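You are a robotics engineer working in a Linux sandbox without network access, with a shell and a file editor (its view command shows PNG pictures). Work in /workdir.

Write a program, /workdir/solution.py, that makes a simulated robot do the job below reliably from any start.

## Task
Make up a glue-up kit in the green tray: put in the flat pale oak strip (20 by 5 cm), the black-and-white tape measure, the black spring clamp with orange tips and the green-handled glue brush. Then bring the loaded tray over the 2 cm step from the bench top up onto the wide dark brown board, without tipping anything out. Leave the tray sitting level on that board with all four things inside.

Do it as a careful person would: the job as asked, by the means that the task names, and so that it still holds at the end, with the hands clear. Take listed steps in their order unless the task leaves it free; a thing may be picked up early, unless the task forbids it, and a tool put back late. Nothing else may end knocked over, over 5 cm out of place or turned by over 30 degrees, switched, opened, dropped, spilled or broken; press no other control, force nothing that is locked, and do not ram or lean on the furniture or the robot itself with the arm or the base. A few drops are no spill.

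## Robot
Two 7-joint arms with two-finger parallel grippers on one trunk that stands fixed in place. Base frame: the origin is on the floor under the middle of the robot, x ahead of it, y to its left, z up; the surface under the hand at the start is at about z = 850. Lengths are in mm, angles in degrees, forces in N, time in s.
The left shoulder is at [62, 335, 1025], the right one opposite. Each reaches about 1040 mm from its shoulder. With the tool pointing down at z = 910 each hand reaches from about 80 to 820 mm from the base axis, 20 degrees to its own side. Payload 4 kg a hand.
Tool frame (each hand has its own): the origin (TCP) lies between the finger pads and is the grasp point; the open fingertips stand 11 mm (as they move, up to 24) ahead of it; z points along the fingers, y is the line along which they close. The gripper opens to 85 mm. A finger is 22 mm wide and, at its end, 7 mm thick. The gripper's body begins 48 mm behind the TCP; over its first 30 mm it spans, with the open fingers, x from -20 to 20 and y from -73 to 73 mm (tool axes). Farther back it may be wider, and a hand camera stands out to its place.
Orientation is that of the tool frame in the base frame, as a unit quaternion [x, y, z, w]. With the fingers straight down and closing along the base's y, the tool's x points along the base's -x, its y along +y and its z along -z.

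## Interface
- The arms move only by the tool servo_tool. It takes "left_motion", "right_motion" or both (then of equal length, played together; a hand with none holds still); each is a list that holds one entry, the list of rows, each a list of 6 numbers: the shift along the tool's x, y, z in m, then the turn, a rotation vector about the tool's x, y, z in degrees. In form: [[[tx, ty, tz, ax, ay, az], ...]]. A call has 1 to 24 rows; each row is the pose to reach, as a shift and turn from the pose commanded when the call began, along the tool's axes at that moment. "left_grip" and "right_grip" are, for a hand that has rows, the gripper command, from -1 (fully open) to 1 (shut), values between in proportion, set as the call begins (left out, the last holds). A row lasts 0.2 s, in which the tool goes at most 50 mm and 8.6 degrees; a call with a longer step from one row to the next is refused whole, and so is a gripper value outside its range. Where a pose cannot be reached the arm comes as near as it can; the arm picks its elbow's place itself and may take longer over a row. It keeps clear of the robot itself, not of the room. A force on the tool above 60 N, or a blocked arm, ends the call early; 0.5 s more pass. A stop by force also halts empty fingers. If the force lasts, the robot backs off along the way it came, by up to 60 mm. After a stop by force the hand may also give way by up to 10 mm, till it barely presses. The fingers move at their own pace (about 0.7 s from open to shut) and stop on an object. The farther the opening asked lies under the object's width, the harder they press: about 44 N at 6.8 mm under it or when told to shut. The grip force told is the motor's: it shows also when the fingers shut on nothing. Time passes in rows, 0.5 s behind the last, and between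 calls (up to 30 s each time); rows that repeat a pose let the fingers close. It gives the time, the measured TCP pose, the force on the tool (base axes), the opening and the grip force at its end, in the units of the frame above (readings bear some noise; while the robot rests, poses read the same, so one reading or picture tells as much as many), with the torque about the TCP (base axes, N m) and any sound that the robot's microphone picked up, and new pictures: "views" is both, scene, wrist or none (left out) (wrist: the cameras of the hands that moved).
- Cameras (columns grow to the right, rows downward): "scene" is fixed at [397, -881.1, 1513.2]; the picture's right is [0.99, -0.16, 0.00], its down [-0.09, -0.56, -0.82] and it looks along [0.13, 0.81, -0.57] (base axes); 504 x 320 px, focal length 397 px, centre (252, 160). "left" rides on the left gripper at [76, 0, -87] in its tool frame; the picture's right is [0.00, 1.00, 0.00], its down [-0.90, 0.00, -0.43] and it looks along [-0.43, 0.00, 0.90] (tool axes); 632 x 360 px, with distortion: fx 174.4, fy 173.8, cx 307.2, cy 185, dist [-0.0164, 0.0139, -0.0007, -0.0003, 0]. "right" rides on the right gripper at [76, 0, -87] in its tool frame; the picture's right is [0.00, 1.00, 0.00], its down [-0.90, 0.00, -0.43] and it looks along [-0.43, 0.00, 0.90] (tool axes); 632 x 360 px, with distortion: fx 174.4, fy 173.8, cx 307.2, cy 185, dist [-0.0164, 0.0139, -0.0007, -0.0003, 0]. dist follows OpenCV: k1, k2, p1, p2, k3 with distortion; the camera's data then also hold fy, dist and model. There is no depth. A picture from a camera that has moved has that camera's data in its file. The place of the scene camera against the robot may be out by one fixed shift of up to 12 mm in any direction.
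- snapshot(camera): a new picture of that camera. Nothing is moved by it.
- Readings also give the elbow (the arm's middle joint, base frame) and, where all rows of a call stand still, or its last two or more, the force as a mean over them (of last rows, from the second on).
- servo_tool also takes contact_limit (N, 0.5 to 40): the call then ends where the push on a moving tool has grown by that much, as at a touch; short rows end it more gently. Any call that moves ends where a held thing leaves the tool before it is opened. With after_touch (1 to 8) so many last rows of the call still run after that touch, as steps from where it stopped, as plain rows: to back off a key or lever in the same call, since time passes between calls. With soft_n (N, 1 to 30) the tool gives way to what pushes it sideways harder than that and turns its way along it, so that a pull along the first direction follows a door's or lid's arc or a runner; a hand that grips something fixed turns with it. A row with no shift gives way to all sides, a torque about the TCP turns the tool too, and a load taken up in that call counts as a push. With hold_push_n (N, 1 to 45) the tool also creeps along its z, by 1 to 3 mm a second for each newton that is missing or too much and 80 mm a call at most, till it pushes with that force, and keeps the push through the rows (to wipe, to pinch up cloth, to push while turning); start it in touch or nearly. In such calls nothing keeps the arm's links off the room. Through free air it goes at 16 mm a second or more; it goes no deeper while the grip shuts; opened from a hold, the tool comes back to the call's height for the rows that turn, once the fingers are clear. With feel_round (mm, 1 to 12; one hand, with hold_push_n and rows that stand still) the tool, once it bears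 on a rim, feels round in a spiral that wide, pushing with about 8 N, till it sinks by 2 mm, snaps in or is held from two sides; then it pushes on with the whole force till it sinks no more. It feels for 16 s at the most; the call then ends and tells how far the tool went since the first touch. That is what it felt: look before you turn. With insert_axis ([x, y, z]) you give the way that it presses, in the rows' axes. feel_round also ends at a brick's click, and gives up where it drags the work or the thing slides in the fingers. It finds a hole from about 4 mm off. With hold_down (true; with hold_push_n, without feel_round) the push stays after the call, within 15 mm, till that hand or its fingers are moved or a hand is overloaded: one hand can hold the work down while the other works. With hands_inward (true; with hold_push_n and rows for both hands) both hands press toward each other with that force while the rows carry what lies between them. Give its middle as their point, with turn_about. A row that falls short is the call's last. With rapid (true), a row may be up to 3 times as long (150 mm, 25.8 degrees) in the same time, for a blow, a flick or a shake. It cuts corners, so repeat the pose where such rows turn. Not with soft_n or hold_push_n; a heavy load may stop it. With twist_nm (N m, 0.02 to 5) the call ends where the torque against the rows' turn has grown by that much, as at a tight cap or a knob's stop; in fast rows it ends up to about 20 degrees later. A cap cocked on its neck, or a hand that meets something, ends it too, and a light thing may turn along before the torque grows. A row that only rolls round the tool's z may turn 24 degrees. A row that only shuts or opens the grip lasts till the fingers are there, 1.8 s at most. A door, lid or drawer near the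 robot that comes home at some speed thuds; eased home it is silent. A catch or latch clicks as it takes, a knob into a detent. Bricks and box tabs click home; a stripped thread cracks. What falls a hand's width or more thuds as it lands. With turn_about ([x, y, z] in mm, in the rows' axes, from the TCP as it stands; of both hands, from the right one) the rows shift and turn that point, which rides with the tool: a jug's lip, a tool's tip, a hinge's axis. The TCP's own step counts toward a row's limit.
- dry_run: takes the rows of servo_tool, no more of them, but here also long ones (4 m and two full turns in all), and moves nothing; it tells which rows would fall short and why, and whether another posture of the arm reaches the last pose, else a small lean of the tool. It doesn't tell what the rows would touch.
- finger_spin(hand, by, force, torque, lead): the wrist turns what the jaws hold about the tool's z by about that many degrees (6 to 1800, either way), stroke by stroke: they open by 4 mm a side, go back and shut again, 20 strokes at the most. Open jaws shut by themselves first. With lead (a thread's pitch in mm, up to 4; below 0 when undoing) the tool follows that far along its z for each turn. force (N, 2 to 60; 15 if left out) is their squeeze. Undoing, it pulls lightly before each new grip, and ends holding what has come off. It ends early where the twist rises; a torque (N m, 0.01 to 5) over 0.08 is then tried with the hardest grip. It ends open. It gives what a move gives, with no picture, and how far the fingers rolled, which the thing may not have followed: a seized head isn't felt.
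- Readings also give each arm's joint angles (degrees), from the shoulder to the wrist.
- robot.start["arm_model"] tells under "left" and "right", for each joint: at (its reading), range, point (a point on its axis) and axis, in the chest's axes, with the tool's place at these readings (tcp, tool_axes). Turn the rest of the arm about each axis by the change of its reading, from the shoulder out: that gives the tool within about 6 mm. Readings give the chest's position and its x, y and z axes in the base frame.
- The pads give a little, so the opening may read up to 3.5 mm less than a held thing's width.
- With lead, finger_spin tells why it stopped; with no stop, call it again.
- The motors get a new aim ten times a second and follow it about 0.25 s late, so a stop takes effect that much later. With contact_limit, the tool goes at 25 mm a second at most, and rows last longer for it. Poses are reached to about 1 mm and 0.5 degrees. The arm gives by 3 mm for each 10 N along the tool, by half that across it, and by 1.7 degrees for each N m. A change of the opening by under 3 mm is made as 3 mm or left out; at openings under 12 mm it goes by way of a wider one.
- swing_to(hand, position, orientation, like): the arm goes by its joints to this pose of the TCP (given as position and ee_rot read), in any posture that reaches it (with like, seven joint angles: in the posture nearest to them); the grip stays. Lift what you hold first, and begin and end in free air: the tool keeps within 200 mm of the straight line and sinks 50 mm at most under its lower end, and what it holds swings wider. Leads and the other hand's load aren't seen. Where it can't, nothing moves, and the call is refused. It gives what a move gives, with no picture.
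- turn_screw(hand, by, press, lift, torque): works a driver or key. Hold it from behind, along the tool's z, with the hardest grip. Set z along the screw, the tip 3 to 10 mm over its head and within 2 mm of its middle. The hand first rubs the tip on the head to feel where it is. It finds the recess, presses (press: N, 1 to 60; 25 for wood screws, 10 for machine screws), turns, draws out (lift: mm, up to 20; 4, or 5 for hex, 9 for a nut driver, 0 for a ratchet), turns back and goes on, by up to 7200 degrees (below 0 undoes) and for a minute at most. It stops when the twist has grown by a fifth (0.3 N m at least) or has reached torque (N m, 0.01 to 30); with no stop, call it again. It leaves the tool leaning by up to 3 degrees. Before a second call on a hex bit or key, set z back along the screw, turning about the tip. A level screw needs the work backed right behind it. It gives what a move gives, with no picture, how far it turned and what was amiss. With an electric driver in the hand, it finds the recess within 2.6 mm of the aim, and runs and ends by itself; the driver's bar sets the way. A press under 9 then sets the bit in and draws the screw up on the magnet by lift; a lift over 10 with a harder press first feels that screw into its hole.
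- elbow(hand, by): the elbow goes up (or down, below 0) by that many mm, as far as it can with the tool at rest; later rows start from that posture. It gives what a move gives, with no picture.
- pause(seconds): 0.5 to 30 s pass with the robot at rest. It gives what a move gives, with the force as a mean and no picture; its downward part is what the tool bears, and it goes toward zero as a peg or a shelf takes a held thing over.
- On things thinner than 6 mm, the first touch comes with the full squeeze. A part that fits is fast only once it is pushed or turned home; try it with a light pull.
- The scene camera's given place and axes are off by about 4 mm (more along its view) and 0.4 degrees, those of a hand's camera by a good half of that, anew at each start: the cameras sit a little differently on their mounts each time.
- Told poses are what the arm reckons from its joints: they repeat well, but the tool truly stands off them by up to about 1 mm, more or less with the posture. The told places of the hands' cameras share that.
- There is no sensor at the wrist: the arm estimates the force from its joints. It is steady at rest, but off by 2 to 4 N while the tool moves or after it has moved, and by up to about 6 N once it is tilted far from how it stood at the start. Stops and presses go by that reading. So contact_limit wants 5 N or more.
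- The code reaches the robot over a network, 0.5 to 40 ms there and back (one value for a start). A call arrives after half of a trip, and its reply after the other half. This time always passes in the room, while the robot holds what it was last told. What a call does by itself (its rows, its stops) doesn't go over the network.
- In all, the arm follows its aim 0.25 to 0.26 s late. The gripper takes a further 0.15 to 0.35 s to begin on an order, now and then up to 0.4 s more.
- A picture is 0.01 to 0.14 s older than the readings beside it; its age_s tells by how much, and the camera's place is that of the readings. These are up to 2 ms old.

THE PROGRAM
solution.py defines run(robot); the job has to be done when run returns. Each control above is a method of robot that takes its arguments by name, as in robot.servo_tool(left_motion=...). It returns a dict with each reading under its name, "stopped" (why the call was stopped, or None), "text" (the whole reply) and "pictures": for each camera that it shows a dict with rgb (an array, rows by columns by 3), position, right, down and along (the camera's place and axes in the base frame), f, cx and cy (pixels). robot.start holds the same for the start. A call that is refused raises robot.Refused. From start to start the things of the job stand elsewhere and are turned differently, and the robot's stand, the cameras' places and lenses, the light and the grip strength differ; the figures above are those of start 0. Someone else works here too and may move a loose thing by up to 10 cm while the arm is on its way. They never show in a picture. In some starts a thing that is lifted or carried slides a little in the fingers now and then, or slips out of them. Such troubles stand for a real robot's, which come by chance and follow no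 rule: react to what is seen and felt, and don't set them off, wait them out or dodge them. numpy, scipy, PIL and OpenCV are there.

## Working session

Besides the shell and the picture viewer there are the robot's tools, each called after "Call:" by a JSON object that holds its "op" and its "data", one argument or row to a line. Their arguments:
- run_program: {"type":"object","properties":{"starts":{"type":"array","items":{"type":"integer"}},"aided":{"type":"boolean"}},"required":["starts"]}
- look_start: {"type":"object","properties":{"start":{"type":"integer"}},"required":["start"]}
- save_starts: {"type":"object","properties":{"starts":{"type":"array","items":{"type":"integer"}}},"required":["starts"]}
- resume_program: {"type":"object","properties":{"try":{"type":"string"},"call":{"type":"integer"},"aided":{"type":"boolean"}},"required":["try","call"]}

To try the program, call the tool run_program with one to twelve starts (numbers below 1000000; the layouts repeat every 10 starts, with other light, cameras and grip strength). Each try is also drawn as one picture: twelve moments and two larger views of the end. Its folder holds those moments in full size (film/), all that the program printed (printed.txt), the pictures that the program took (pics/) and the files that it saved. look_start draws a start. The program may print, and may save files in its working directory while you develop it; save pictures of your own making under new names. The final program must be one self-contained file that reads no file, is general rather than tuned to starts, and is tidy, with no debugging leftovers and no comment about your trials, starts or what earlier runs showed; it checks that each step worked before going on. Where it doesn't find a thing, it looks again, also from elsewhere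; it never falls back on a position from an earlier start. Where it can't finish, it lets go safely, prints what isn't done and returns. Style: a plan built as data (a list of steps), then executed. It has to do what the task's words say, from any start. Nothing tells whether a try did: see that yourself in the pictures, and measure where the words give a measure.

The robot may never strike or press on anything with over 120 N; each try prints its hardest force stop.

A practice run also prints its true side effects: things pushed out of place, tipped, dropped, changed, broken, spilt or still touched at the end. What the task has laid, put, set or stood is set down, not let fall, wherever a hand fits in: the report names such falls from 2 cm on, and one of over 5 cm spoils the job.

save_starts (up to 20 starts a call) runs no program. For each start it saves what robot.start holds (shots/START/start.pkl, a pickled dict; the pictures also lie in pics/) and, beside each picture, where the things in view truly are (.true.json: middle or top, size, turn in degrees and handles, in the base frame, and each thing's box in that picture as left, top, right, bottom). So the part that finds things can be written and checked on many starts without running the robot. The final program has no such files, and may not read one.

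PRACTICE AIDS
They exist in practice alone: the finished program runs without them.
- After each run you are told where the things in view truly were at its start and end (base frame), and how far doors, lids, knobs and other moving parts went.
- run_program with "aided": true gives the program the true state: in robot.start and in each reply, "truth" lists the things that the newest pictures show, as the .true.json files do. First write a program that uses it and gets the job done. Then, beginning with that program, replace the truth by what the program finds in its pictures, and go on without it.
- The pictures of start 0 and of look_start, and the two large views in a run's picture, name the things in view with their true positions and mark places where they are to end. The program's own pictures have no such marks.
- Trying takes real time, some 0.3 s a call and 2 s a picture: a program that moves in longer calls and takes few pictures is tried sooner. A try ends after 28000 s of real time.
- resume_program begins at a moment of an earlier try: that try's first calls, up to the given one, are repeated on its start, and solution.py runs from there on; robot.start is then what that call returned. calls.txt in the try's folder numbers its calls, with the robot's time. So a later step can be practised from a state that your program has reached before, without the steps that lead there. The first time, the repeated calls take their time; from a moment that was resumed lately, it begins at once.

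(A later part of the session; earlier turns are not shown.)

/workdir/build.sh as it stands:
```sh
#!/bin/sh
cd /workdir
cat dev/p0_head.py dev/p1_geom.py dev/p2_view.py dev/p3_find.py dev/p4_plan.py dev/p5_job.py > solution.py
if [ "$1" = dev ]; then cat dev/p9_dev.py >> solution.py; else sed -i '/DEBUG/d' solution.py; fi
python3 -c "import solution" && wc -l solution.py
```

```bash
cd /workdir/dev; ls; wc -l p*.py; cat build.sh; cat p0_head.py p1_geom.py
```

```text
base.py
e1.py
e2.py
e3.py
e4.py
e5.py
e6.py
e7.py
e8.py
e9.py
p0_head.py
p1_geom.py
p2_view.py
p3_find.py
p4_plan.py
p5_job.py
p9_dev.py
   20 p0_head.py
  159 p1_geom.py
  155 p2_view.py
  302 p3_find.py
  231 p4_plan.py
  541 p5_job.py
   69 p9_dev.py
 1477 total
import collections
import contextlib
import copy
import dataclasses
import functools
import itertools
import math

import cv2
import numpy as np
from scipy.spatial.transform import Rotation

UPPER_ARM, FOREARM, WRIST_TO_TCP = 420.8, 314.4, 309.5

HANDS = ("left", "right")
BENCH = 850.0
WORK_AREA = (100, 1250, -650, 800)

TRAY_INSIDE, TRAY_FLOOR, TRAY_RIM = np.array([117.0, 77.0]), 3.5, 50.0
FREE_AIR, LOOK_BACK, RELEASE = 1100.0, 90.0, 8.0
# ---------------------------------------------------------------- geometry
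# A pose is [x, y, z, heading, tilt, roll]. A hand's heading is the bearing of the tool's -x (away from its
# camera), its tilt leans the fingers toward that bearing and its roll leans them along the closing line.
# A thing's pose, its place, is that of the middle of its underside.

def spin(axis, degrees):
    """Rotation matrices about the base's x (0), y (1) or z (2)."""
    a = np.radians(degrees)
    i, j = (axis + 1) % 3, (axis + 2) % 3
    m = np.zeros(np.shape(a) + (3, 3))
    m[..., axis, axis] = 1
    m[..., i, i] = m[..., j, j] = np.cos(a)
    m[..., j, i] = np.sin(a)
    m[..., i, j] = -np.sin(a)
    return m


def axes_of(pose):
    pose = np.asarray(pose, float)
    return spin(2, pose[..., 3]) @ spin(1, -pose[..., 4]) @ spin(0, pose[..., 5])


def tool_axes(pose):
    return axes_of(pose) * [-1, 1, -1]


def pose_from(position, axes):
    angles = (np.arctan2(axes[..., 1, 0], axes[..., 0, 0]), np.arcsin(np.clip(axes[..., 2, 0], -1, 1)),
              np.arctan2(axes[..., 2, 1], axes[..., 2, 2]))
    return np.concatenate([position, np.degrees(np.stack(angles, -1))], -1)


def hand_pose(readings, hand):
    axes = Rotation.from_quat(readings[hand + "_ee_rot"]).as_matrix() * [-1, 1, -1]
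    return pose_from(readings[hand + "_position"], axes)


def flat(x, y, z, heading=0):
    return np.array([x, y, z, heading, 0, 0], float)


def from_thing(place, points):
    """Points in a thing's own frame in the base frame, for one place or many."""
    return points @ np.swapaxes(axes_of(place), -1, -2) + place[..., None, :3]


def from_tool(pose, points):
    return from_thing(pose, points * [-1, 1, -1])


def compose(place, local):
    """Poses that are given in a thing's frame, in the base frame."""
    axes = axes_of(place)
    return pose_from(place[..., :3] + (axes @ local[..., :3, None])[..., 0], axes @ axes_of(local))


def relative(place, pose):
    """A pose that is given in the base frame, in a thing's frame."""
    axes = axes_of(place)
    return pose_from((pose[:3] - place[:3]) @ axes, axes.T @ axes_of(pose))


def wrap(degrees, period=360):
    return (degrees + period / 2) % period - period / 2


def apart(a, b):
    """How far places or poses lie apart, a degree counting as a millimetre."""
    return np.hypot(np.linalg.norm((a - b)[..., :3], axis=-1), np.linalg.norm(wrap((a - b)[..., 3:]), axis=-1))


def raised(pose, by):
    out = np.array(pose, float)
    out[..., 2] += by
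    return out


def backed(pose, by):
    """The pose drawn back along the fingers."""
    out = np.array(pose, float)
    out[..., :3] -= by * tool_axes(out)[..., 2]
    return out


def subdivide(way, step, turn):
    """The poses along a way, without its first, at most step mm and turn degrees apart."""
    out = []
    for a, b in zip(way[:-1], way[1:]):
        count = int(max(np.linalg.norm((b - a)[:3]) / step, np.abs(b - a)[3:].sum() / turn)) + 1
        out.extend(np.linspace(a, b, count + 1)[1:])
    return np.array(out)


def combinations(*axes):
    return np.array(list(itertools.product(*axes)), float)


def flat_places(xs, ys, z, headings):
    return combinations(xs, ys, [z], headings, [0], [0])


def box(x, y, z, pitch=None):
    """The corners of a box, or with pitch (one, or one for each axis) a lattice of points on its faces."""
    if pitch is None:
        return combinations(x, y, z)
    spans = np.array([x, y, z], float)
    points = combinations(*map(np.linspace, *spans.T, np.int32(np.ptp(spans, axis=1) / pitch) + 2))
    return points[((points == points.min(0)) | (points == points.max(0))).any(1)]


def fingertip(opening):
    """How far the fingertips stand ahead of the TCP."""
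    return math.sqrt(57.15 ** 2 - (opening / 2 - 5.5) ** 2) - 32.7


def hand_boxes(opening):
    """The hand's bulk as boxes in the tool frame: first the fingers, then the body."""
    tip, half = fingertip(opening), opening / 2
    elbow = 61 + 12 * opening / 85
    finger = [((-11, 11), (half, half + 7), (tip - 7, tip)),
              ((-11, 11), (half, half + 12), (tip - 39, tip - 7)),
              ((-14, 14), (half, half + 29), (tip - 58, tip - 40)),
              ((-17, 17), (half + 10, (half + 29 + elbow) / 2), (tip - 75, tip - 56)),
              ((-20, 20), (30, elbow), (-88, tip - 70))]
    fingers = [(x, (side * y[0], side * y[1]), z) for x, y, z in finger for side in (1, -1)]
    body = [((-20, 20), (-40, 40), (-100, -48)), ((-38, 38), (-38, 38), (-310, -100)),
            ((-55, -35), (-20, 20), (-120, -83)), ((38, 100), (-24, 24), (-122, -83)),
            ((35, 80), (-47, 47), (-172, -135))]
    return fingers, body


@functools.lru_cache(None)
def hand_points(opening, fine=True):
    """Points on the hand; the fine ones lie so close that a thin wall cannot pass between them."""
    fingers, body = hand_boxes(opening)
    return np.vstack([box(*b, (12, 3, 12) if fine else 13) for b in fingers[:6]]
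                     + [box(*b, 30) for b in fingers[6:] + body])


def reach_margin(shoulder, pose):
    """How far (mm or degrees) the arm, elbow up, stays from its limits at these poses."""
    pose = np.asarray(pose, float)
    axes = tool_axes(pose)
    line = pose[..., :3] - WRIST_TO_TCP * axes[..., 2] - shoulder
    span = np.linalg.norm(line, axis=-1)
    ahead = line / span[..., None]
    above = [0, 0, 1] - ahead[..., 2:] * ahead
    above /= np.linalg.norm(above, axis=-1, keepdims=True) + 1e-9
    cos = np.clip((span ** 2 + FOREARM ** 2 - UPPER_ARM ** 2) / (2 * span * FOREARM), -1, 1)[..., None]
    forearm = (((cos * ahead - np.sqrt(1 - cos ** 2) * above)[..., None, :]) @ axes)[..., 0, :]
    bend = np.degrees(np.arccos(np.clip(forearm[..., 2], -1, 1)))
    twist = np.degrees(np.abs(np.arctan2(forearm[..., 1], forearm[..., 0])))
    plan = line[..., :2]
    out = np.linalg.norm(plan, axis=-1)
    past_trunk = shoulder[:2] + np.clip(-plan @ shoulder[:2] / out ** 2, 0, 1)[..., None] * plan
    return np.min([UPPER_ARM + FOREARM - 5 - span, span - 270, out - 120, np.linalg.norm(past_trunk, axis=-1) - 180,
                   114 - bend, bend - 12, 166 - twist], axis=0)

cat: build.sh: No such file or directory
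```

```bash
cd /workdir/dev; cat p4_plan.py
```

```text
# ---------------------------------------------------------------- free space, grips and routes

MAP_CELL = 2.0
MAP_ORIGIN = np.array(WORK_AREA[::2], float)
MAP_SIZE = ground(WORK_AREA, MAP_CELL, BENCH).shape[:2]


def on_map(corners):
    return footprint(corners, MAP_ORIGIN, MAP_CELL, MAP_SIZE)


def clutter_heights(views, things, bench):
    """A height map of the wall and of whatever lies on the bench besides the known things."""
    heights = np.full(MAP_SIZE, BENCH, np.float32)
    known = [on_map(from_thing(thing.place, thing.shape.corners)) for name, thing in things.items() if name != "strip"]
    solid = on_map(box(bench[:2] + [45, 0], bench[2:] + [45, -45], [0])) & ~cv2.dilate(np.max(known, 0), disc(8))
    solid &= fused([view for view in views if view.on_hand], "clutter", ground(WORK_AREA, MAP_CELL, BENCH + 14)) > 0.62
    for top in range(30, 160, 20):
        solid = cv2.morphologyEx(solid, cv2.MORPH_OPEN, disc(1))
        heights[solid > 0] = BENCH + top
        solid = cv2.dilate(solid, disc(2))
        for view in views:
            pixels = view.pixels(ground(WORK_AREA, MAP_CELL, BENCH + top + 8))
            solid &= (sample(view.colour("clutter", 1.0), pixels) > 0.25) | (sample(view.on_bench, pixels) < 1)
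    heights[:, int((bench[1] - MAP_ORIGIN[0]) / MAP_CELL):] = BENCH + 900
    return heights


class Obstacles:
    """Everything on the bench as a height map, with the free room round it at each height."""

    def __init__(self, clutter, things):
        self.heights = clutter.copy()
        for thing in things:
            for solid in thing.shape.solids:
                corners = from_thing(thing.place, solid)
                self.heights = np.maximum(self.heights, on_map(corners) * np.float32(corners[:, 2].max()))
        self.tops = np.unique(self.heights)
        layers = [np.uint8(self.heights >= top) for top in (*self.tops, np.inf)]
        self.room = MAP_CELL * np.array([
            np.minimum(cv2.distanceTransform(1 - solid, cv2.DIST_L2, 5), 99)
            - np.minimum(cv2.distanceTransform(solid, cv2.DIST_L2, 5), 99) for solid in layers], np.float32)

    @staticmethod
    def _cells(points):
        cells = np.rint((points[..., :2] - MAP_ORIGIN) / MAP_CELL).astype(int)
        return np.clip(cells[..., 1], 0, MAP_SIZE[0] - 1), np.clip(cells[..., 0], 0, MAP_SIZE[1] - 1)

    def height(self, points):
        return self.heights[self._cells(points)]

    def clearance(self, points):
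        """The least sideways room of each cloud of points; below 0 where it is inside something."""
        return self.room[(np.searchsorted(self.tops, points[..., 2]), *self._cells(points))].min(-1)


def cramped(room, wanted, least):
    """The cost of having less room than wanted; endless under the least."""
    return np.where(room < least, np.inf, 20 * (np.maximum(wanted - room, 0) / wanted) ** 2)


def hand_room(obstacles, poses, openings):
    room = np.zeros(len(poses))
    for opening in np.unique(openings):
        these = openings == opening
        room[these] = obstacles.clearance(from_tool(poses[these], hand_points(opening)))
    return room


@dataclasses.dataclass
class Arm:
    shoulder: np.ndarray
    misses: list    # poses at which it has failed

    def cost(self, poses, *on_the_way):
        """The cost of working at these poses, which grows near the arm's limits and near its misses."""
        margin = np.min([reach_margin(self.shoulder, pose) for pose in (poses, *on_the_way)], 0)
        return 0.6 * cramped(margin, 16, 0) + sum(15 * ramp(apart(poses, miss), 40, 0) for miss in self.misses)


def grip_pose(spot, heading, tilt, width):
    """The hand pose that has the pads' ends over spot, their lowest corner at its height."""
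    tip, lean = fingertip(width), math.radians(tilt)
    back = (tip - 8) * math.sin(lean)
    rise = tip * math.cos(lean) + 11 * abs(math.sin(lean))
    return compose(flat(*spot, heading), np.array([-back, 0, rise, 0, tilt, 0]))


GRIP = np.dtype([("pose", float, 6), ("width", float), ("opening", float), ("cost", float)])
TILTS = {0: 0, -15: 3, -25: 6, -35: 10, -45: 16, 15: 4, 25: 9, 35: 16}      # tilt: its cost


@functools.lru_cache(None)
def grips_of(shape):
    """All grips of a shape, with the hand's pose in its frame."""
    grips = []
    for hold in shape.holds:
        for offset in np.linspace(-hold.play, hold.play, 1 + 2 * min(int(hold.play / 6), 4)):
            spot = compose(flat(*hold.middle, hold.bearing), flat(offset, 0, 0))[:3]
            for flip, tilt, spare in itertools.product((0, 180), TILTS, (12, 22)):
                grips.append((grip_pose(spot, hold.bearing + flip, tilt, hold.width), hold.width,
                              min(hold.width + spare, 85), hold.cost + TILTS[tilt] + 0.6 * abs(offset)))
    return np.array(grips, GRIP)


def hover(place, level):
    """The place lifted to the carrying level, and set level."""
    return raised(place, np.maximum(level - place[..., 2], 20)) * [1, 1, 1, 1, 0, 0]


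def pick_costs(arm, place, grips, level, obstacles):
    poses = compose(place, grips["pose"])
    look = backed(poses, LOOK_BACK)
    room = np.minimum(*(hand_room(obstacles, pose, grips["opening"]) for pose in (poses, look)))
    return (grips["cost"] + 1.5 * cramped(room, 10, -3)
            + arm.cost(poses, look, compose(hover(place, level), grips["pose"])))


def best_pair(arm, grips, grip_costs, goals, goal_costs, level, obstacles, bound=np.inf):
    """The cheapest way to set a thing down, as (cost, grip, goal); None where none is under the bound."""
    least = (grip_costs[:, None] + goal_costs).ravel()
    order, best = np.argsort(least), None
    for start in range(0, len(order), 1000):
        pairs = order[start:start + 1000]
        pairs = pairs[least[pairs] < bound]
        if not len(pairs):
            break
        grip, goal = grips[pairs // len(goals)], goals[pairs % len(goals)]
        poses = compose(goal, grip["pose"])
        cost = least[pairs] + arm.cost(poses, compose(hover(goal, level), grip["pose"]))
        open_ = cost < bound
        room = hand_room(obstacles, poses[open_], np.minimum(grip["width"][open_] + RELEASE, 85))
        cost[open_] += 1.5 * cramped(room, 8, 1)
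        if cost.min() < bound:
            bound, best = cost.min(), (cost.min(), grip[cost.argmin()], goal[cost.argmin()])
    return best


def onward_costs(arm, places, grips, goals, goal_costs, level, obstacles):
    """For each place, about what the move from there to the best goal would cost this arm."""
    costs = np.full(len(places), np.inf)
    for grip in grips[(grips["opening"] == grips["opening"].min()) & (grips["cost"] <= max(TILTS.values()))]:
        best = best_pair(arm, np.array([grip]), np.array([grip["cost"]]), goals, goal_costs, level, obstacles)
        if best:
            poses = compose(places, grip["pose"])
            costs = np.minimum(costs, best[0] + arm.cost(poses, backed(poses, LOOK_BACK),
                                                         compose(hover(places, level), grip["pose"])))
    return costs


def goals_in_tray(shape, tray, obstacles, aside):
    """Places for a thing in the tray and their costs; aside is the tray's axis along which it should make room."""
    local = flat_places(range(-92, 93, 4), range(-56, 57, 4), 0, range(0, 360, 90))
    corners = from_thing(local, shape.corners)[..., :2]
    fits = (np.abs(corners) < TRAY_INSIDE - 2).all((1, 2))
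    places, corners = compose(tray, local[fits]), corners[fits]
    sole = from_thing(places, shape.sole)
    places[:, 2] = obstacles.height(sole).max(1)
    sole[..., 2] = places[:, 2:3] + 1
    borne = np.mean([(obstacles.height(sole + shift) > sole[..., 2] - 3).mean(1)
                     for shift in combinations((-6, 6), (-6, 6), [0])], 0)
    depth = tray[2] + TRAY_RIM - places[:, 2]
    costs = np.where(depth > 15, cramped(obstacles.clearance(sole), 10, 1) + 60 * (1 - borne) - 0.4 * depth, np.inf)
    if aside is not None:
        costs -= 0.6 * np.maximum(corners[..., aside].min(1), -corners[..., aside].max(1))
    return places, costs


def goals_on_board(shape, board, obstacles):
    """Places for the tray on the board, the middle and the board's own direction costing least."""
    local = flat_places(range(-75, 76, 15), [0], board.shape.height, np.add.outer((0, 180), range(-24, 25, 8)).flat)
    places = compose(board.place, local)
    room = obstacles.clearance(from_thing(raised(places, 1), shape.sole))
    return places, 0.6 * np.abs(local[:, 0]) + 2 * np.abs(wrap(local[:, 3], 180)) + cramped(room, 20, 2)


def goals_on_bench(shape, bench, obstacles):
    """Free places on the bench, clear of its edges, and their costs."""
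    edge = shape.radius + 15
    places = flat_places(np.arange(bench[0] + edge, 760, 40), np.arange(bench[2] + edge, bench[3] - edge, 40),
                         BENCH, range(0, 360, 30))
    room = obstacles.clearance(from_thing(raised(places, 1), shape.sole))
    return places[room > 14], 1.5 * cramped(room[room > 14], 50, 0)


def route(shoulder, start, end, bulk, obstacles, sag, bench):
    """A short, low way over the bench that keeps the bulk (tool frame) clear even if it sags; or None."""
    def room(poses):
        return obstacles.clearance(raised(from_tool(poses, bulk), -sag))

    def costs(ways):
        poses = np.linspace(ways[:, :-1], ways[:, 1:], 10, axis=2).reshape(len(ways), -1, 6)
        outside = np.maximum(bench[::2] + 90 - poses[..., :2], poses[..., :2] - bench[1::2] + 90).max(-1)
        rate = (1 + 3 * cramped(room(poses), 35, -np.inf) + cramped(reach_margin(shoulder, poses), 8, -np.inf)
                + np.maximum(poses[..., 2] - max(start[2], end[2]), 0) / 20 + np.maximum(outside, 0) / 20)
        return (np.linalg.norm(np.diff(poses, axis=1), axis=-1) * (rate[:, 1:] + rate[:, :-1])).sum(1)

    def passable(way, wanted):
        poses, ends = subdivide(way, 15, 5), way[[0, -1]]
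        return (reach_margin(shoulder, poses).min() > min(reach_margin(shoulder, ends).min(), 0) - 2
                and room(poses).min() > min(room(ends).min() - 3, wanted))

    turn = wrap(end[3] - start[3])
    straight = np.array([np.linspace(start, [*end[:3], start[3] + by, *end[4:]], 5)
                         for by in (turn, turn - math.copysign(360, turn))])
    for way in straight:
        if passable(way, 30):
            return way
    random, found = np.random.default_rng(0), []
    while len(found) < 2 or len(found) < 6 and not any(passable(way, 12) for way in found):
        ways = straight
        for spread, count in [(1, 300)] + [(0.75 ** k, 90) for k in range(1, 10)]:
            trials = ways[np.arange(count) % len(ways)]
            noise = (random.normal(size=(count, 1, 4)) + random.normal(size=(count, 3, 4))) * [90, 70, 30, 35]
            trials[:, 1:-1, :4] += spread * noise
            trials[:, 1:-1, 2] = np.maximum(trials[:, 1:-1, 2], min(start[2], end[2]))
            ways = np.vstack([ways, trials])
            ways = ways[np.argsort(costs(ways))[:10]]
        found.append(ways[0])
    return next((found[k] for k in np.argsort(costs(np.array(found))) if passable(found[k], 6)), None)


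def ready_pose(shoulder, pose):
    """A pose above this one, in free air and well within reach."""
    pulls = np.arange(-150, 400, 25.0)
    inward = (shoulder - pose[:3])[:2] / np.linalg.norm((shoulder - pose[:3])[:2])
    poses = np.tile([*pose[:2], max(pose[2], FREE_AIR), *pose[3:]], (len(pulls), 1))
    poses[:, :2] += pulls[:, None] * inward
    return poses[np.argmax(np.minimum(reach_margin(shoulder, poses), 12) - 0.01 * np.abs(pulls)
                           - 0.1 * np.maximum(poses[:, 0] - 750, 0))]
```

```bash
cd /workdir/dev; cat p5_job.py
```

```text
# ---------------------------------------------------------------- the robot

class Setback(Exception):
    """A step went otherwise than planned."""


class Rig:
    """The robot's controls, in terms of hand poses."""

    def __init__(self, robot):
        self.robot, self.readings = robot, dict(robot.start)
        chest = np.array(robot.start["chest position"])
        self.shoulders = {"left": chest + [60, 330, 0], "right": chest + [60, -330, 0]}
        self.offsets = {"scene": np.zeros(3)}       # camera: its true place less its told one, in its mount's axes

    def call(self, control, **arguments):
        try:
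            reply = getattr(self.robot, control)(**arguments)
        except self.robot.Refused as refusal:
            raise Setback(f"{control} was refused: {refusal}") from refusal
        self.readings.update(reply)
        return reply

    def pose(self, hand):
        return hand_pose(self.readings, hand)

    def gap(self, hand):
        return self.readings[hand + "_finger_gap"]

    def view(self, camera):
        """A new picture. A hand camera's first one also serves to find its true place."""
        picture = dict(self.call("snapshot", camera=camera)["pictures"][camera])
        bulk = robot_bulk(self.readings, self.shoulders)
        if camera not in self.offsets:
            self.offsets[camera] = mount_error(View(picture, bulk), self.pose(camera), min(self.gap(camera), 85))
        axes = tool_axes(self.pose(camera)) if camera in HANDS else np.eye(3)
        picture["position"] = picture["position"] + axes @ self.offsets[camera]
        return View(picture, bulk)

    def grip(self, hand, opening):
        self.call("servo_tool", **{hand + "_motion": [[[0.0] * 6] * 3],
                                   hand + "_grip": float(np.clip(1 - opening / 42.5, -1, 1))})

    def swing(self, hand, pose):
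        """Goes through free air, into the posture that has the elbow up."""
        x, y, _ = pose[:3] - self.shoulders[hand]
        bearing = math.degrees(math.atan2(y, x)) * (-1 if hand == "left" else 1)
        reply = self.call("swing_to", hand=hand, position=pose[:3].tolist(), like=[bearing, 20, 0, 80, 0, 60, 0],
                          orientation=Rotation.from_matrix(tool_axes(pose)).as_quat().tolist())
        if reply["stopped"]:
            raise Setback(reply["stopped"])

    def move(self, hand, way, step=34, touch=None):
        """Follows the poses, step mm to a row. With touch (N), tells whether a touch ended the move."""
        way = np.array([self.pose(hand), *way], float)
        way[:, 3] = np.unwrap(way[:, 3], period=360)
        poses = subdivide(way, step, step / 5)
        options = {"contact_limit": touch} if touch else {}
        for part in np.array_split(poses, math.ceil(len(poses) / 24)):
            here = self.pose(hand)
            axes = tool_axes(here)
            rows = np.hstack([(part[:, :3] - here[:3]) @ axes / 1000,
                              Rotation.from_matrix(axes.T @ tool_axes(part)).as_rotvec(degrees=True)])
            stopped = self.call("servo_tool", **{hand + "_motion": [rows.tolist()]}, **options)["stopped"]
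            if stopped and touch and "force" in stopped:
                return True
            if stopped:
                raise Setback(stopped)
            if apart(self.pose(hand), part[-1]) > 14:
                raise Setback(f"the {hand} hand fell short")
        return False


# ---------------------------------------------------------------- the job

ITEMS = ("strip", "tape", "clamp", "brush")
ASIDE = {"strip": 1, "tape": 0}     # the tray's axis along which an item makes room for the others
PARK = {"left": np.array([300, 560, 1130, 220, 0, 0.0]), "right": np.array([240, -590, 1130, 125, 0, 0.0])}
STATIONS = ({"left": [(340, 280, 180), (660, 300, 180)], "right": [(370, -200, 180), (680, -230, 180)]},
            {"left": [(330, 120, 120), (600, 420, 270)], "right": [(600, -60, 230), (400, -380, 90)]})


@dataclasses.dataclass
class Move:
    """A thing's way from where it lies to a goal, with one grip of one hand."""
    name: str
    hand: str
    grip: np.void
    goal: np.ndarray
    final: bool     # the goal is where the thing is to end, not a stop on the way


class Job:
    def __init__(self, robot):
        self.rig = Rig(robot)
        self.things = {}        # name: its latest sighting
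        self.bench = self.clutter = None
        self.surveyed = self.reviewed = False
        self.out = set(HANDS)   # the hands that are not parked
        self.held = None        # the move whose thing is in the hand
        self.fallen = set()     # things that have slipped from the hand and not been taken up again
        self.trying = None      # the hand, and its pose, with which a thing is about to be taken or set down
        self.misses = {hand: [] for hand in HANDS}      # such poses at which that has failed

    # ---- what is known

    def in_tray(self, name):
        thing = self.things[name]
        place = relative(self.things["tray"].place, thing.place)
        return bool((np.abs(place[:2]) < TRAY_INSIDE).all() and place[2] < TRAY_RIM - 10
                    and (np.abs(from_thing(place, thing.shape.corners)[:, :2]) < TRAY_INSIDE + 14).all())

    def contents(self):
        return [name for name in ITEMS if name in self.things and self.in_tray(name)]

    def packed(self, name):
        return self.in_tray(name) and name not in self.fallen

    def on_board(self):
        u, v, z, heading, *lean = relative(self.things["board"].place, self.things["tray"].place)
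        return abs(u) < 95 and abs(v) < 20 and z > 15 and abs(wrap(heading, 180)) < 30 and math.hypot(*lean) < 3

    def strip_gap(self):
        """The room between the strip and the tray's nearer long wall."""
        strip = self.things["strip"]
        v = from_thing(relative(self.things["tray"].place, strip.place), strip.shape.corners)[:, 1]
        return TRAY_INSIDE[1] - 50 - max(v.min(), -v.max())

    def held_place(self):
        return compose(self.rig.pose(self.held.hand), relative(self.held.grip["pose"], flat(0, 0, 0)))

    def obstacles(self, without=None):
        gone = [without, *(self.contents() if without == "tray" else ())]
        return Obstacles(self.clutter, [thing for name, thing in self.things.items() if name not in gone])

    def note(self, name, sighting):
        """Takes a thing's new place; what is in the tray goes with the tray."""
        if name == "tray" and name in self.things:
            for item in self.contents():
                local = relative(self.things[name].place, self.things[item].place)
                self.things[item].place = compose(sighting.place, local)
        self.things[name] = sighting

    # ---- looking

    def supports(self, name):
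        """What the thing may lie on besides the bench, the topmost first, each with its top's height."""
        names = [] if name in ("board", "cup") else ["board"] if name == "tray" else ["strip", "tray", "board"]
        found = [(other, self.things[other]) for other in names if other != name and other in self.things]
        return [(thing, thing.place[2] + (TRAY_FLOOR if other == "tray" else thing.shape.height))
                for other, thing in found if other != "strip" or "tray" in self.things and self.in_tray(other)]

    def locate(self, name, views, nearby=False, leaning=False):
        """Looks for the thing, all over the bench or nearby its last place; tells whether it is found.
        The simplest explanation is preferred: that it has stayed, else that it lies level."""
        last, supports, found = self.things.get(name), self.supports(name), {}
        near = overlap(self.bench, around(last.place, 140)) if last else None
        if name == "board" and last and "tray" in self.things and over(self.things["tray"], last):
            views = [view.without(self.things["tray"].cover()) for view in views]
        if last:
            found[fit(last.shape, views, last.place, (1.3, 0.5))] = 1.15
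        for shape in SHAPES[name]:
            for support, z in [*supports, (None, BENCH)]:
                area = near if nearby else self.bench
                area = overlap(area, around(support.place, support.shape.radius)) if support else area
                found.update((sighting, 1) for sighting in level_sightings(shape, views, area, z)
                             if support is next((under for under, _ in supports if over(sighting, under)), None))
            if leaning and last:
                found.update(dict.fromkeys(leaning_sightings(shape, views, near), 0.87))

        def credible(sighting):
            away = nearby and (sighting.shape is not last.shape or math.dist(sighting.place[:3], last.place[:3]) > 15)
            return sighting.seen > 0.3 and sighting.quality > sighting.shape.least * (1.5 if away else 1)

        best = max(filter(credible, found), key=lambda sighting: sighting.quality * found[sighting], default=None)
        if best and last and abs(wrap(best.place[3] - last.place[3])) > 90 and best.shape.period == 180:
            best.place = compose(best.place, flat(0, 0, 0, 180))
        if best:
            self.note(name, best)
        return bool(best)

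    def view(self, camera):
        view = self.rig.view(camera).confine(self.bench)
        if self.held:
            return view.without(Sighting(self.things[self.held.name].shape, self.held_place()).cover())
        return view

    def look(self, hand, needed, also=()):
        """Finds these things again from where the hand is; the needed ones have to be seen."""
        views = [self.view(hand), self.view("scene")]
        for name in (*needed, *also):
            if not self.locate(name, views, nearby=True) and name in needed:
                raise Setback(f"the {name} is not to be seen")

    def survey(self):
        """Looks over the whole bench with all cameras, from further stations if anything is missing."""
        close, sought = [], [name for name in SHAPES if name != "cup" or name not in self.things]
        for stations in STATIONS:
            for hand in sorted(HANDS, key=lambda hand: hand not in self.out):
                self.rise(hand)
                for x, y, heading in stations[hand]:
                    self.rig.swing(hand, np.array([x, y, FREE_AIR, heading, -25, 0]))
                    close.append(self.rig.view(hand))
                self.park(hand)
            scene = self.rig.view("scene")
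            self.bench = bench_area([*close, scene])
            views = [view.confine(self.bench) for view in (*close, scene)]
            if self.locate("tray", close):
                self.align(scene, self.things["tray"])
            missing = [name for name in sought if not self.locate(name, views, leaning=name in self.fallen)]
            missing = [name for name in missing if not self.locate(name, views, leaning=True)]
            if not missing:
                break
        hidden = ["cup", *self.contents()] if "tray" in self.things else ["cup"]
        if set(missing) - set(hidden):
            raise Setback("not found: " + ", ".join(missing))
        self.clutter = clutter_heights(views, self.things, self.bench)
        self.surveyed = True

    def align(self, scene, thing):
        """Makes the scene camera agree with the hands' cameras on a thing that they have found."""
        shifted = fit(thing.shape, [scene], thing.place, (5, 5, 5, 1.3, 0.5))
        if shifted.quality > thing.shape.least:
            shift = np.float32(thing.place - shifted.place)[:3]
            scene.eye, self.rig.offsets["scene"] = scene.eye + shift, self.rig.offsets["scene"] + shift

    # ---- getting about

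    def rise(self, hand):
        """Brings the hand into free air, from where it may swing."""
        self.out.add(hand)
        if self.rig.pose(hand)[2] < FREE_AIR - 10:
            self.travel(hand, ready_pose(self.rig.shoulders[hand], self.rig.pose(hand)))

    def park(self, hand):
        self.rise(hand)
        self.rig.swing(hand, PARK[hand])
        self.out.remove(hand)

    def park_all(self, but=None):
        for hand in sorted(self.out - {but}):
            self.park(hand)

    def travel(self, hand, pose):
        """Takes the hand, and what it holds, round everything on the bench to this pose."""
        bulk, step, sag, name = hand_points(round(min(self.rig.gap(hand), 85)), False), 34, 12, None
        if self.held:
            name, grip = self.held.name, self.held.grip["pose"]
            bulk = np.vstack([bulk, (self.things[name].shape.sole - grip[:3]) @ tool_axes(grip)])
            step, sag = (16, 14) if name == "tray" else (30, 28)
        way = route(self.rig.shoulders[hand], self.rig.pose(hand), pose, bulk, self.obstacles(name), sag, self.bench)
        if way is None:
            raise Setback(f"there is no free way for the {hand} hand")
        self.rig.move(hand, subdivide(way, 999, 90), step)
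        if apart(self.rig.pose(hand), pose) > 1.5:
            self.rig.move(hand, [pose], step)

    def reach(self, hand, pose, opening):
        """Brings the empty hand, with this opening, to a pose over the bench."""
        if self.out != {hand} or apart(self.rig.pose(hand), pose) > 160:
            self.park_all(but=hand)
            self.rise(hand)
            self.rig.swing(hand, ready_pose(self.rig.shoulders[hand], pose))
        self.rig.grip(hand, opening)
        self.travel(hand, pose)

    # ---- planning

    def level(self, name):
        """The height at which a thing's underside is carried."""
        if name == "tray":
            return BENCH + self.things["board"].shape.height + 24
        tops = [self.things[item].place[2] + self.things[item].shape.height for item in self.contents() if item != name]
        return max([self.things["tray"].place[2] + TRAY_RIM + 10, *tops]) + 31

    def arm(self, hand):
        return Arm(self.rig.shoulders[hand], self.misses[hand])

    def goals(self, name, obstacles):
        shape = self.things[name].shape
        if name == "tray":
            return goals_on_board(shape, self.things["board"], obstacles)
        return goals_in_tray(shape, self.things["tray"].place, obstacles, ASIDE.get(name))

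    def pick_costs(self, name, hand, grips, obstacles):
        return pick_costs(self.arm(hand), self.things[name].place, grips, self.level(name), obstacles)

    def plan(self, name):
        """The best move to where the thing is to end; failing that, to a place on the bench from which there is one."""
        shape, level = self.things[name].shape, self.level(name)
        grips, at_pick, at_goal = grips_of(shape), self.obstacles(), self.obstacles(name)
        picks = {hand: self.pick_costs(name, hand, grips, at_pick) for hand in HANDS}

        def cheapest(goals, final, bound):
            move = None
            for hand in HANDS:
                best = best_pair(self.arm(hand), grips, picks[hand], *goals, level, at_goal, bound)
                if best:
                    bound, move = best[0], Move(name, hand, *best[1:], final)
            return move

        goals = self.goals(name, at_goal)
        move = cheapest(goals, True, np.inf)
        if not move:
            places, costs = goals_on_bench(shape, self.bench, at_goal)
            onward = [onward_costs(self.arm(hand), places, grips, *goals, level, at_goal) for hand in HANDS]
            move = cheapest((places, costs + np.min(onward, 0)), False, np.inf)
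        if not move:
            self.fallen.discard(name)
            raise Setback(f"neither hand can bring the {name} to its place")
        return move

    def aim(self, move, goals, obstacles):
        """Gives the move the best of these goals for the grip it has, the nearer the better."""
        places, costs = goals
        costs = costs + 0.03 * apart(places, move.goal)
        best = best_pair(self.arm(move.hand), np.array([move.grip]), np.zeros(1), places, costs,
                         self.level(move.name), obstacles)
        if best:
            move.goal = best[2]
        return bool(best)

    # ---- handling

    def approach(self, name):
        """Plans a move and brings the hand up to the thing, till that is seen where the plan has it."""
        for _ in range(4):
            move, planned = self.plan(name), self.things[name]
            before = planned.place.copy()
            self.trying = move.hand, compose(before, move.grip["pose"])
            self.reach(move.hand, backed(self.trying[1], LOOK_BACK), move.grip["opening"])
            self.look(move.hand, [name])
            thing = self.things[name]
            if (thing.shape is planned.shape and apart(thing.place, before) < 16
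                    and self.pick_costs(name, move.hand, np.array([move.grip]), self.obstacles())[0] < np.inf):
                return move
        raise Setback(f"the {name} is not where it was seen")

    def grasp(self, move):
        hand, thing = move.hand, self.things[move.name]
        pose = compose(thing.place, move.grip["pose"])
        self.reviewed = False
        self.rig.move(hand, [backed(pose, 70)])
        self.rig.move(hand, [pose], 8, touch=10)
        if apart(self.rig.pose(hand), pose) > 6:
            raise Setback(f"a finger met something on the way to the {move.name}")
        self.look(hand, [], [move.name])
        if math.dist(self.things[move.name].place[:2], thing.place[:2]) > 15:
            raise Setback(f"the {move.name} is not between the fingers as planned")
        self.rig.grip(hand, 0)
        if not self.gripping(move):
            raise Setback(f"the fingers did not close on the {move.name} as they should")
        self.held, self.trying = move, None
        self.fallen.discard(move.name)
        self.rig.move(hand, [compose(hover(thing.place, self.level(move.name)), move.grip["pose"])], 12)
        if not self.gripping(move):
            raise Setback(f"the {move.name} does not sit well in the fingers")

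    def gripping(self, move):
        width = move.grip["width"]
        return abs(self.rig.gap(move.hand) - width) < (2 if width < 6 else 3 + 0.1 * width)

    def holding(self):
        return self.held is not None and self.rig.gap(self.held.hand) > 1.2

    def carry(self, move):
        """Brings the held thing over its goal, till that is seen to be still the right place."""
        for _ in range(4):
            self.travel(move.hand, compose(hover(move.goal, self.level(move.name)), move.grip["pose"]))
            if not self.holding():
                raise Setback(f"the {move.name} has slipped")
            if not move.final:
                return
            self.look(move.hand, ["board" if move.name == "tray" else "tray"])
            before, obstacles = move.goal, self.obstacles(move.name)
            if not self.aim(move, self.goals(move.name, obstacles), obstacles):
                break
            if apart(move.goal, before) < 20:
                return
        raise Setback(f"there is no place for the {move.name} with this grip")

    def set_down(self, move):
        pose = compose(move.goal, move.grip["pose"])
        self.trying = move.hand, pose
        self.rig.move(move.hand, [compose(hover(move.goal, self.level(move.name)), move.grip["pose"])], 12)
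        heights = [math.inf]
        while len(heights) < 3 or heights[-1] < heights[-2] - 2:
            self.rig.move(move.hand, [raised(pose, -22)], 5, touch=12 if move.name == "tray" else 7)
            heights.append(self.rig.pose(move.hand)[2] - pose[2])
            if heights[-1] < 3:
                break
        if heights[-1] > 18:
            raise Setback(f"the {move.name} met something above its place")
        self.let_go(move, move.goal)

    def let_go(self, move, place):
        """Opens the hand, draws it away and notes where the thing should lie now."""
        self.rig.grip(move.hand, max(self.rig.gap(move.hand), move.grip["width"]) + RELEASE)
        self.held = self.trying = None
        self.note(move.name, Sighting(self.things[move.name].shape, place.copy()))
        above = raised(self.rig.pose(move.hand), hover(place, self.level(move.name))[2] - place[2])
        self.rig.move(move.hand, [above], 12)
        self.rig.move(move.hand, [backed(above, 50)])

    def look_again(self, hand, name):
        """Finds a thing that has been handled, and with it the tray and what is in it."""
        also = [other for other in self.contents() if other != name]
        if name == "tray":
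            self.look(hand, [name], ["board", *also])
        else:
            self.look(hand, ["tray", name] if self.in_tray(name) else [name], also)

    def put_aside(self, move):
        """Sets the held thing down on the nearest free place on the bench."""
        obstacles, pose = self.obstacles(move.name), self.rig.pose(move.hand)
        move.goal, move.final = self.held_place(), False
        self.rig.move(move.hand, [raised(pose, max(self.level(move.name) - move.goal[2], 0))], 12)
        if self.aim(move, goals_on_bench(self.things[move.name].shape, self.bench, obstacles), obstacles):
            self.carry(move)
            self.set_down(move)

    def recover(self):
        """After a setback: puts down what is still held, frees the hand and has the bench looked over."""
        self.surveyed = False
        if self.trying:
            self.misses[self.trying[0]].append(self.trying[1])
            self.trying = None
        if self.held:
            self.rig.grip(self.held.hand, 0)
        if self.holding():
            with contextlib.suppress(Setback):
                self.put_aside(self.held)
        if self.holding():
            with contextlib.suppress(Setback):
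                self.rig.move(self.held.hand, [raised(self.rig.pose(self.held.hand), -220)], 9, touch=8)
        if self.held:
            x, y, _, heading = self.held_place()[:4]
            self.note(self.held.name, Sighting(self.things[self.held.name].shape, flat(x, y, BENCH, heading)))
            self.fallen.add(self.held.name)
            self.held = None
        for hand in self.out:
            pose = self.rig.pose(hand)
            if pose[2] < FREE_AIR - 10:
                with contextlib.suppress(Setback):
                    self.rig.grip(hand, self.rig.gap(hand) + 10)
                    self.rig.move(hand, [raised(pose, max(965 - pose[2], 15))], 12)

    # ---- the steps

    def bring(self, name):
        """One move of a thing toward where it is to end. One that fell in is set down anew, if a hand fits in."""
        move = self.approach(name)
        self.grasp(move)
        self.carry(move)
        self.set_down(move)
        self.look_again(move.hand, name)

    def slide_strip(self):
        """Pushes the strip up to the tray's long wall with shut fingers, to leave room for the other things."""
        tray, strip = self.things["tray"].place, self.things["strip"]
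        local = relative(tray, strip.place)
        side = math.copysign(1, local[1])
        start, end = side * (TRAY_INSIDE[1] - 50 - self.strip_gap() - 22), side * (TRAY_INSIDE[1] - 50 - 8)
        obstacles, options = self.obstacles("strip"), []
        for hand, heading, tilt in itertools.product(HANDS, range(0, 360, 90), TILTS):
            gap = 0 if heading % 180 == 0 else 3 + 0.1 * abs(tilt)
            way = np.array([compose(tray, grip_pose([local[0], v - side * gap, 10], heading, tilt, 0))
                            for v in (start, end)])
            cost = (TILTS[tilt] + gap + cramped(hand_room(obstacles, way, np.zeros(2)), 8, 0).max()
                    + self.arm(hand).cost(way, raised(way, 90)).max() + 5 * (hand not in self.out))
            options.append((cost, hand, way))
        cost, hand, (first, last) = min(options, key=lambda option: option[0])
        if cost < np.inf:
            self.reach(hand, raised(first, 90), 0)
            if not self.rig.move(hand, [first], 8, touch=8):
                self.rig.move(hand, [last], 5, touch=10)
            self.rig.move(hand, [first, raised(first, 90), backed(raised(first, 90), 40)], 12)
            self.rig.grip(hand, 60)
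            self.look_again(hand, "strip")

    def review(self):
        """Takes both hands clear and sees that the tray still stands where it was put."""
        self.park_all()
        before = self.things["tray"]
        if self.locate("tray", [self.view("scene")], nearby=True):
            self.surveyed = apart(self.things["tray"].place, before.place) < 40
            self.note("tray", before)
        self.reviewed = self.surveyed


@dataclasses.dataclass(eq=False)
class Step:
    text: str
    act: object
    done: object
    tries: int = 10
    needed: bool = True


def packing(name, text):
    return Step(f"put the {text} in the tray", lambda job: job.bring(name), lambda job: job.packed(name))


PLAN = [
    Step("find the things on the bench", Job.survey, lambda job: job.surveyed, tries=30),
    packing("strip", "oak strip"),
    Step("slide the strip to the tray's side", Job.slide_strip,
         lambda job: job.strip_gap() < 8 or len(job.contents()) > 1, tries=2, needed=False),
    packing("tape", "tape measure"),
    packing("clamp", "spring clamp"),
    packing("brush", "glue brush"),
    Step("bring the tray up onto the board", lambda job: job.bring("tray"), Job.on_board),
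    Step("take the hands clear and look at the result", Job.review, lambda job: job.reviewed),
]
MOST_SETBACKS_IN_A_ROW = 7


def run(robot):
    """Works at the first step that isn't done, till all are or one has used up its tries."""
    job, tried, failed = Job(robot), collections.Counter(), collections.Counter()
    while True:
        step = next((step for step in PLAN if not step.done(job) and (step.needed or tried[step] < step.tries)), None)
        if step is None:
            print("Done: the tray stands on the board with all four things in it.")
            return
        if tried[step] == step.tries or failed[step] == MOST_SETBACKS_IN_A_ROW:
            break
        tried[step] += 1
        try:
            step.act(job)
            failed[step] = 0
        except Setback as setback:
            print(f"Setback while trying to {step.text}: {setback}")
            failed[step] += 1
            job.recover()
    with contextlib.suppress(Setback):
        job.park_all()
    for step in PLAN[PLAN.index(step):]:
        if step.needed:
            print("Not done:", step.text)
```

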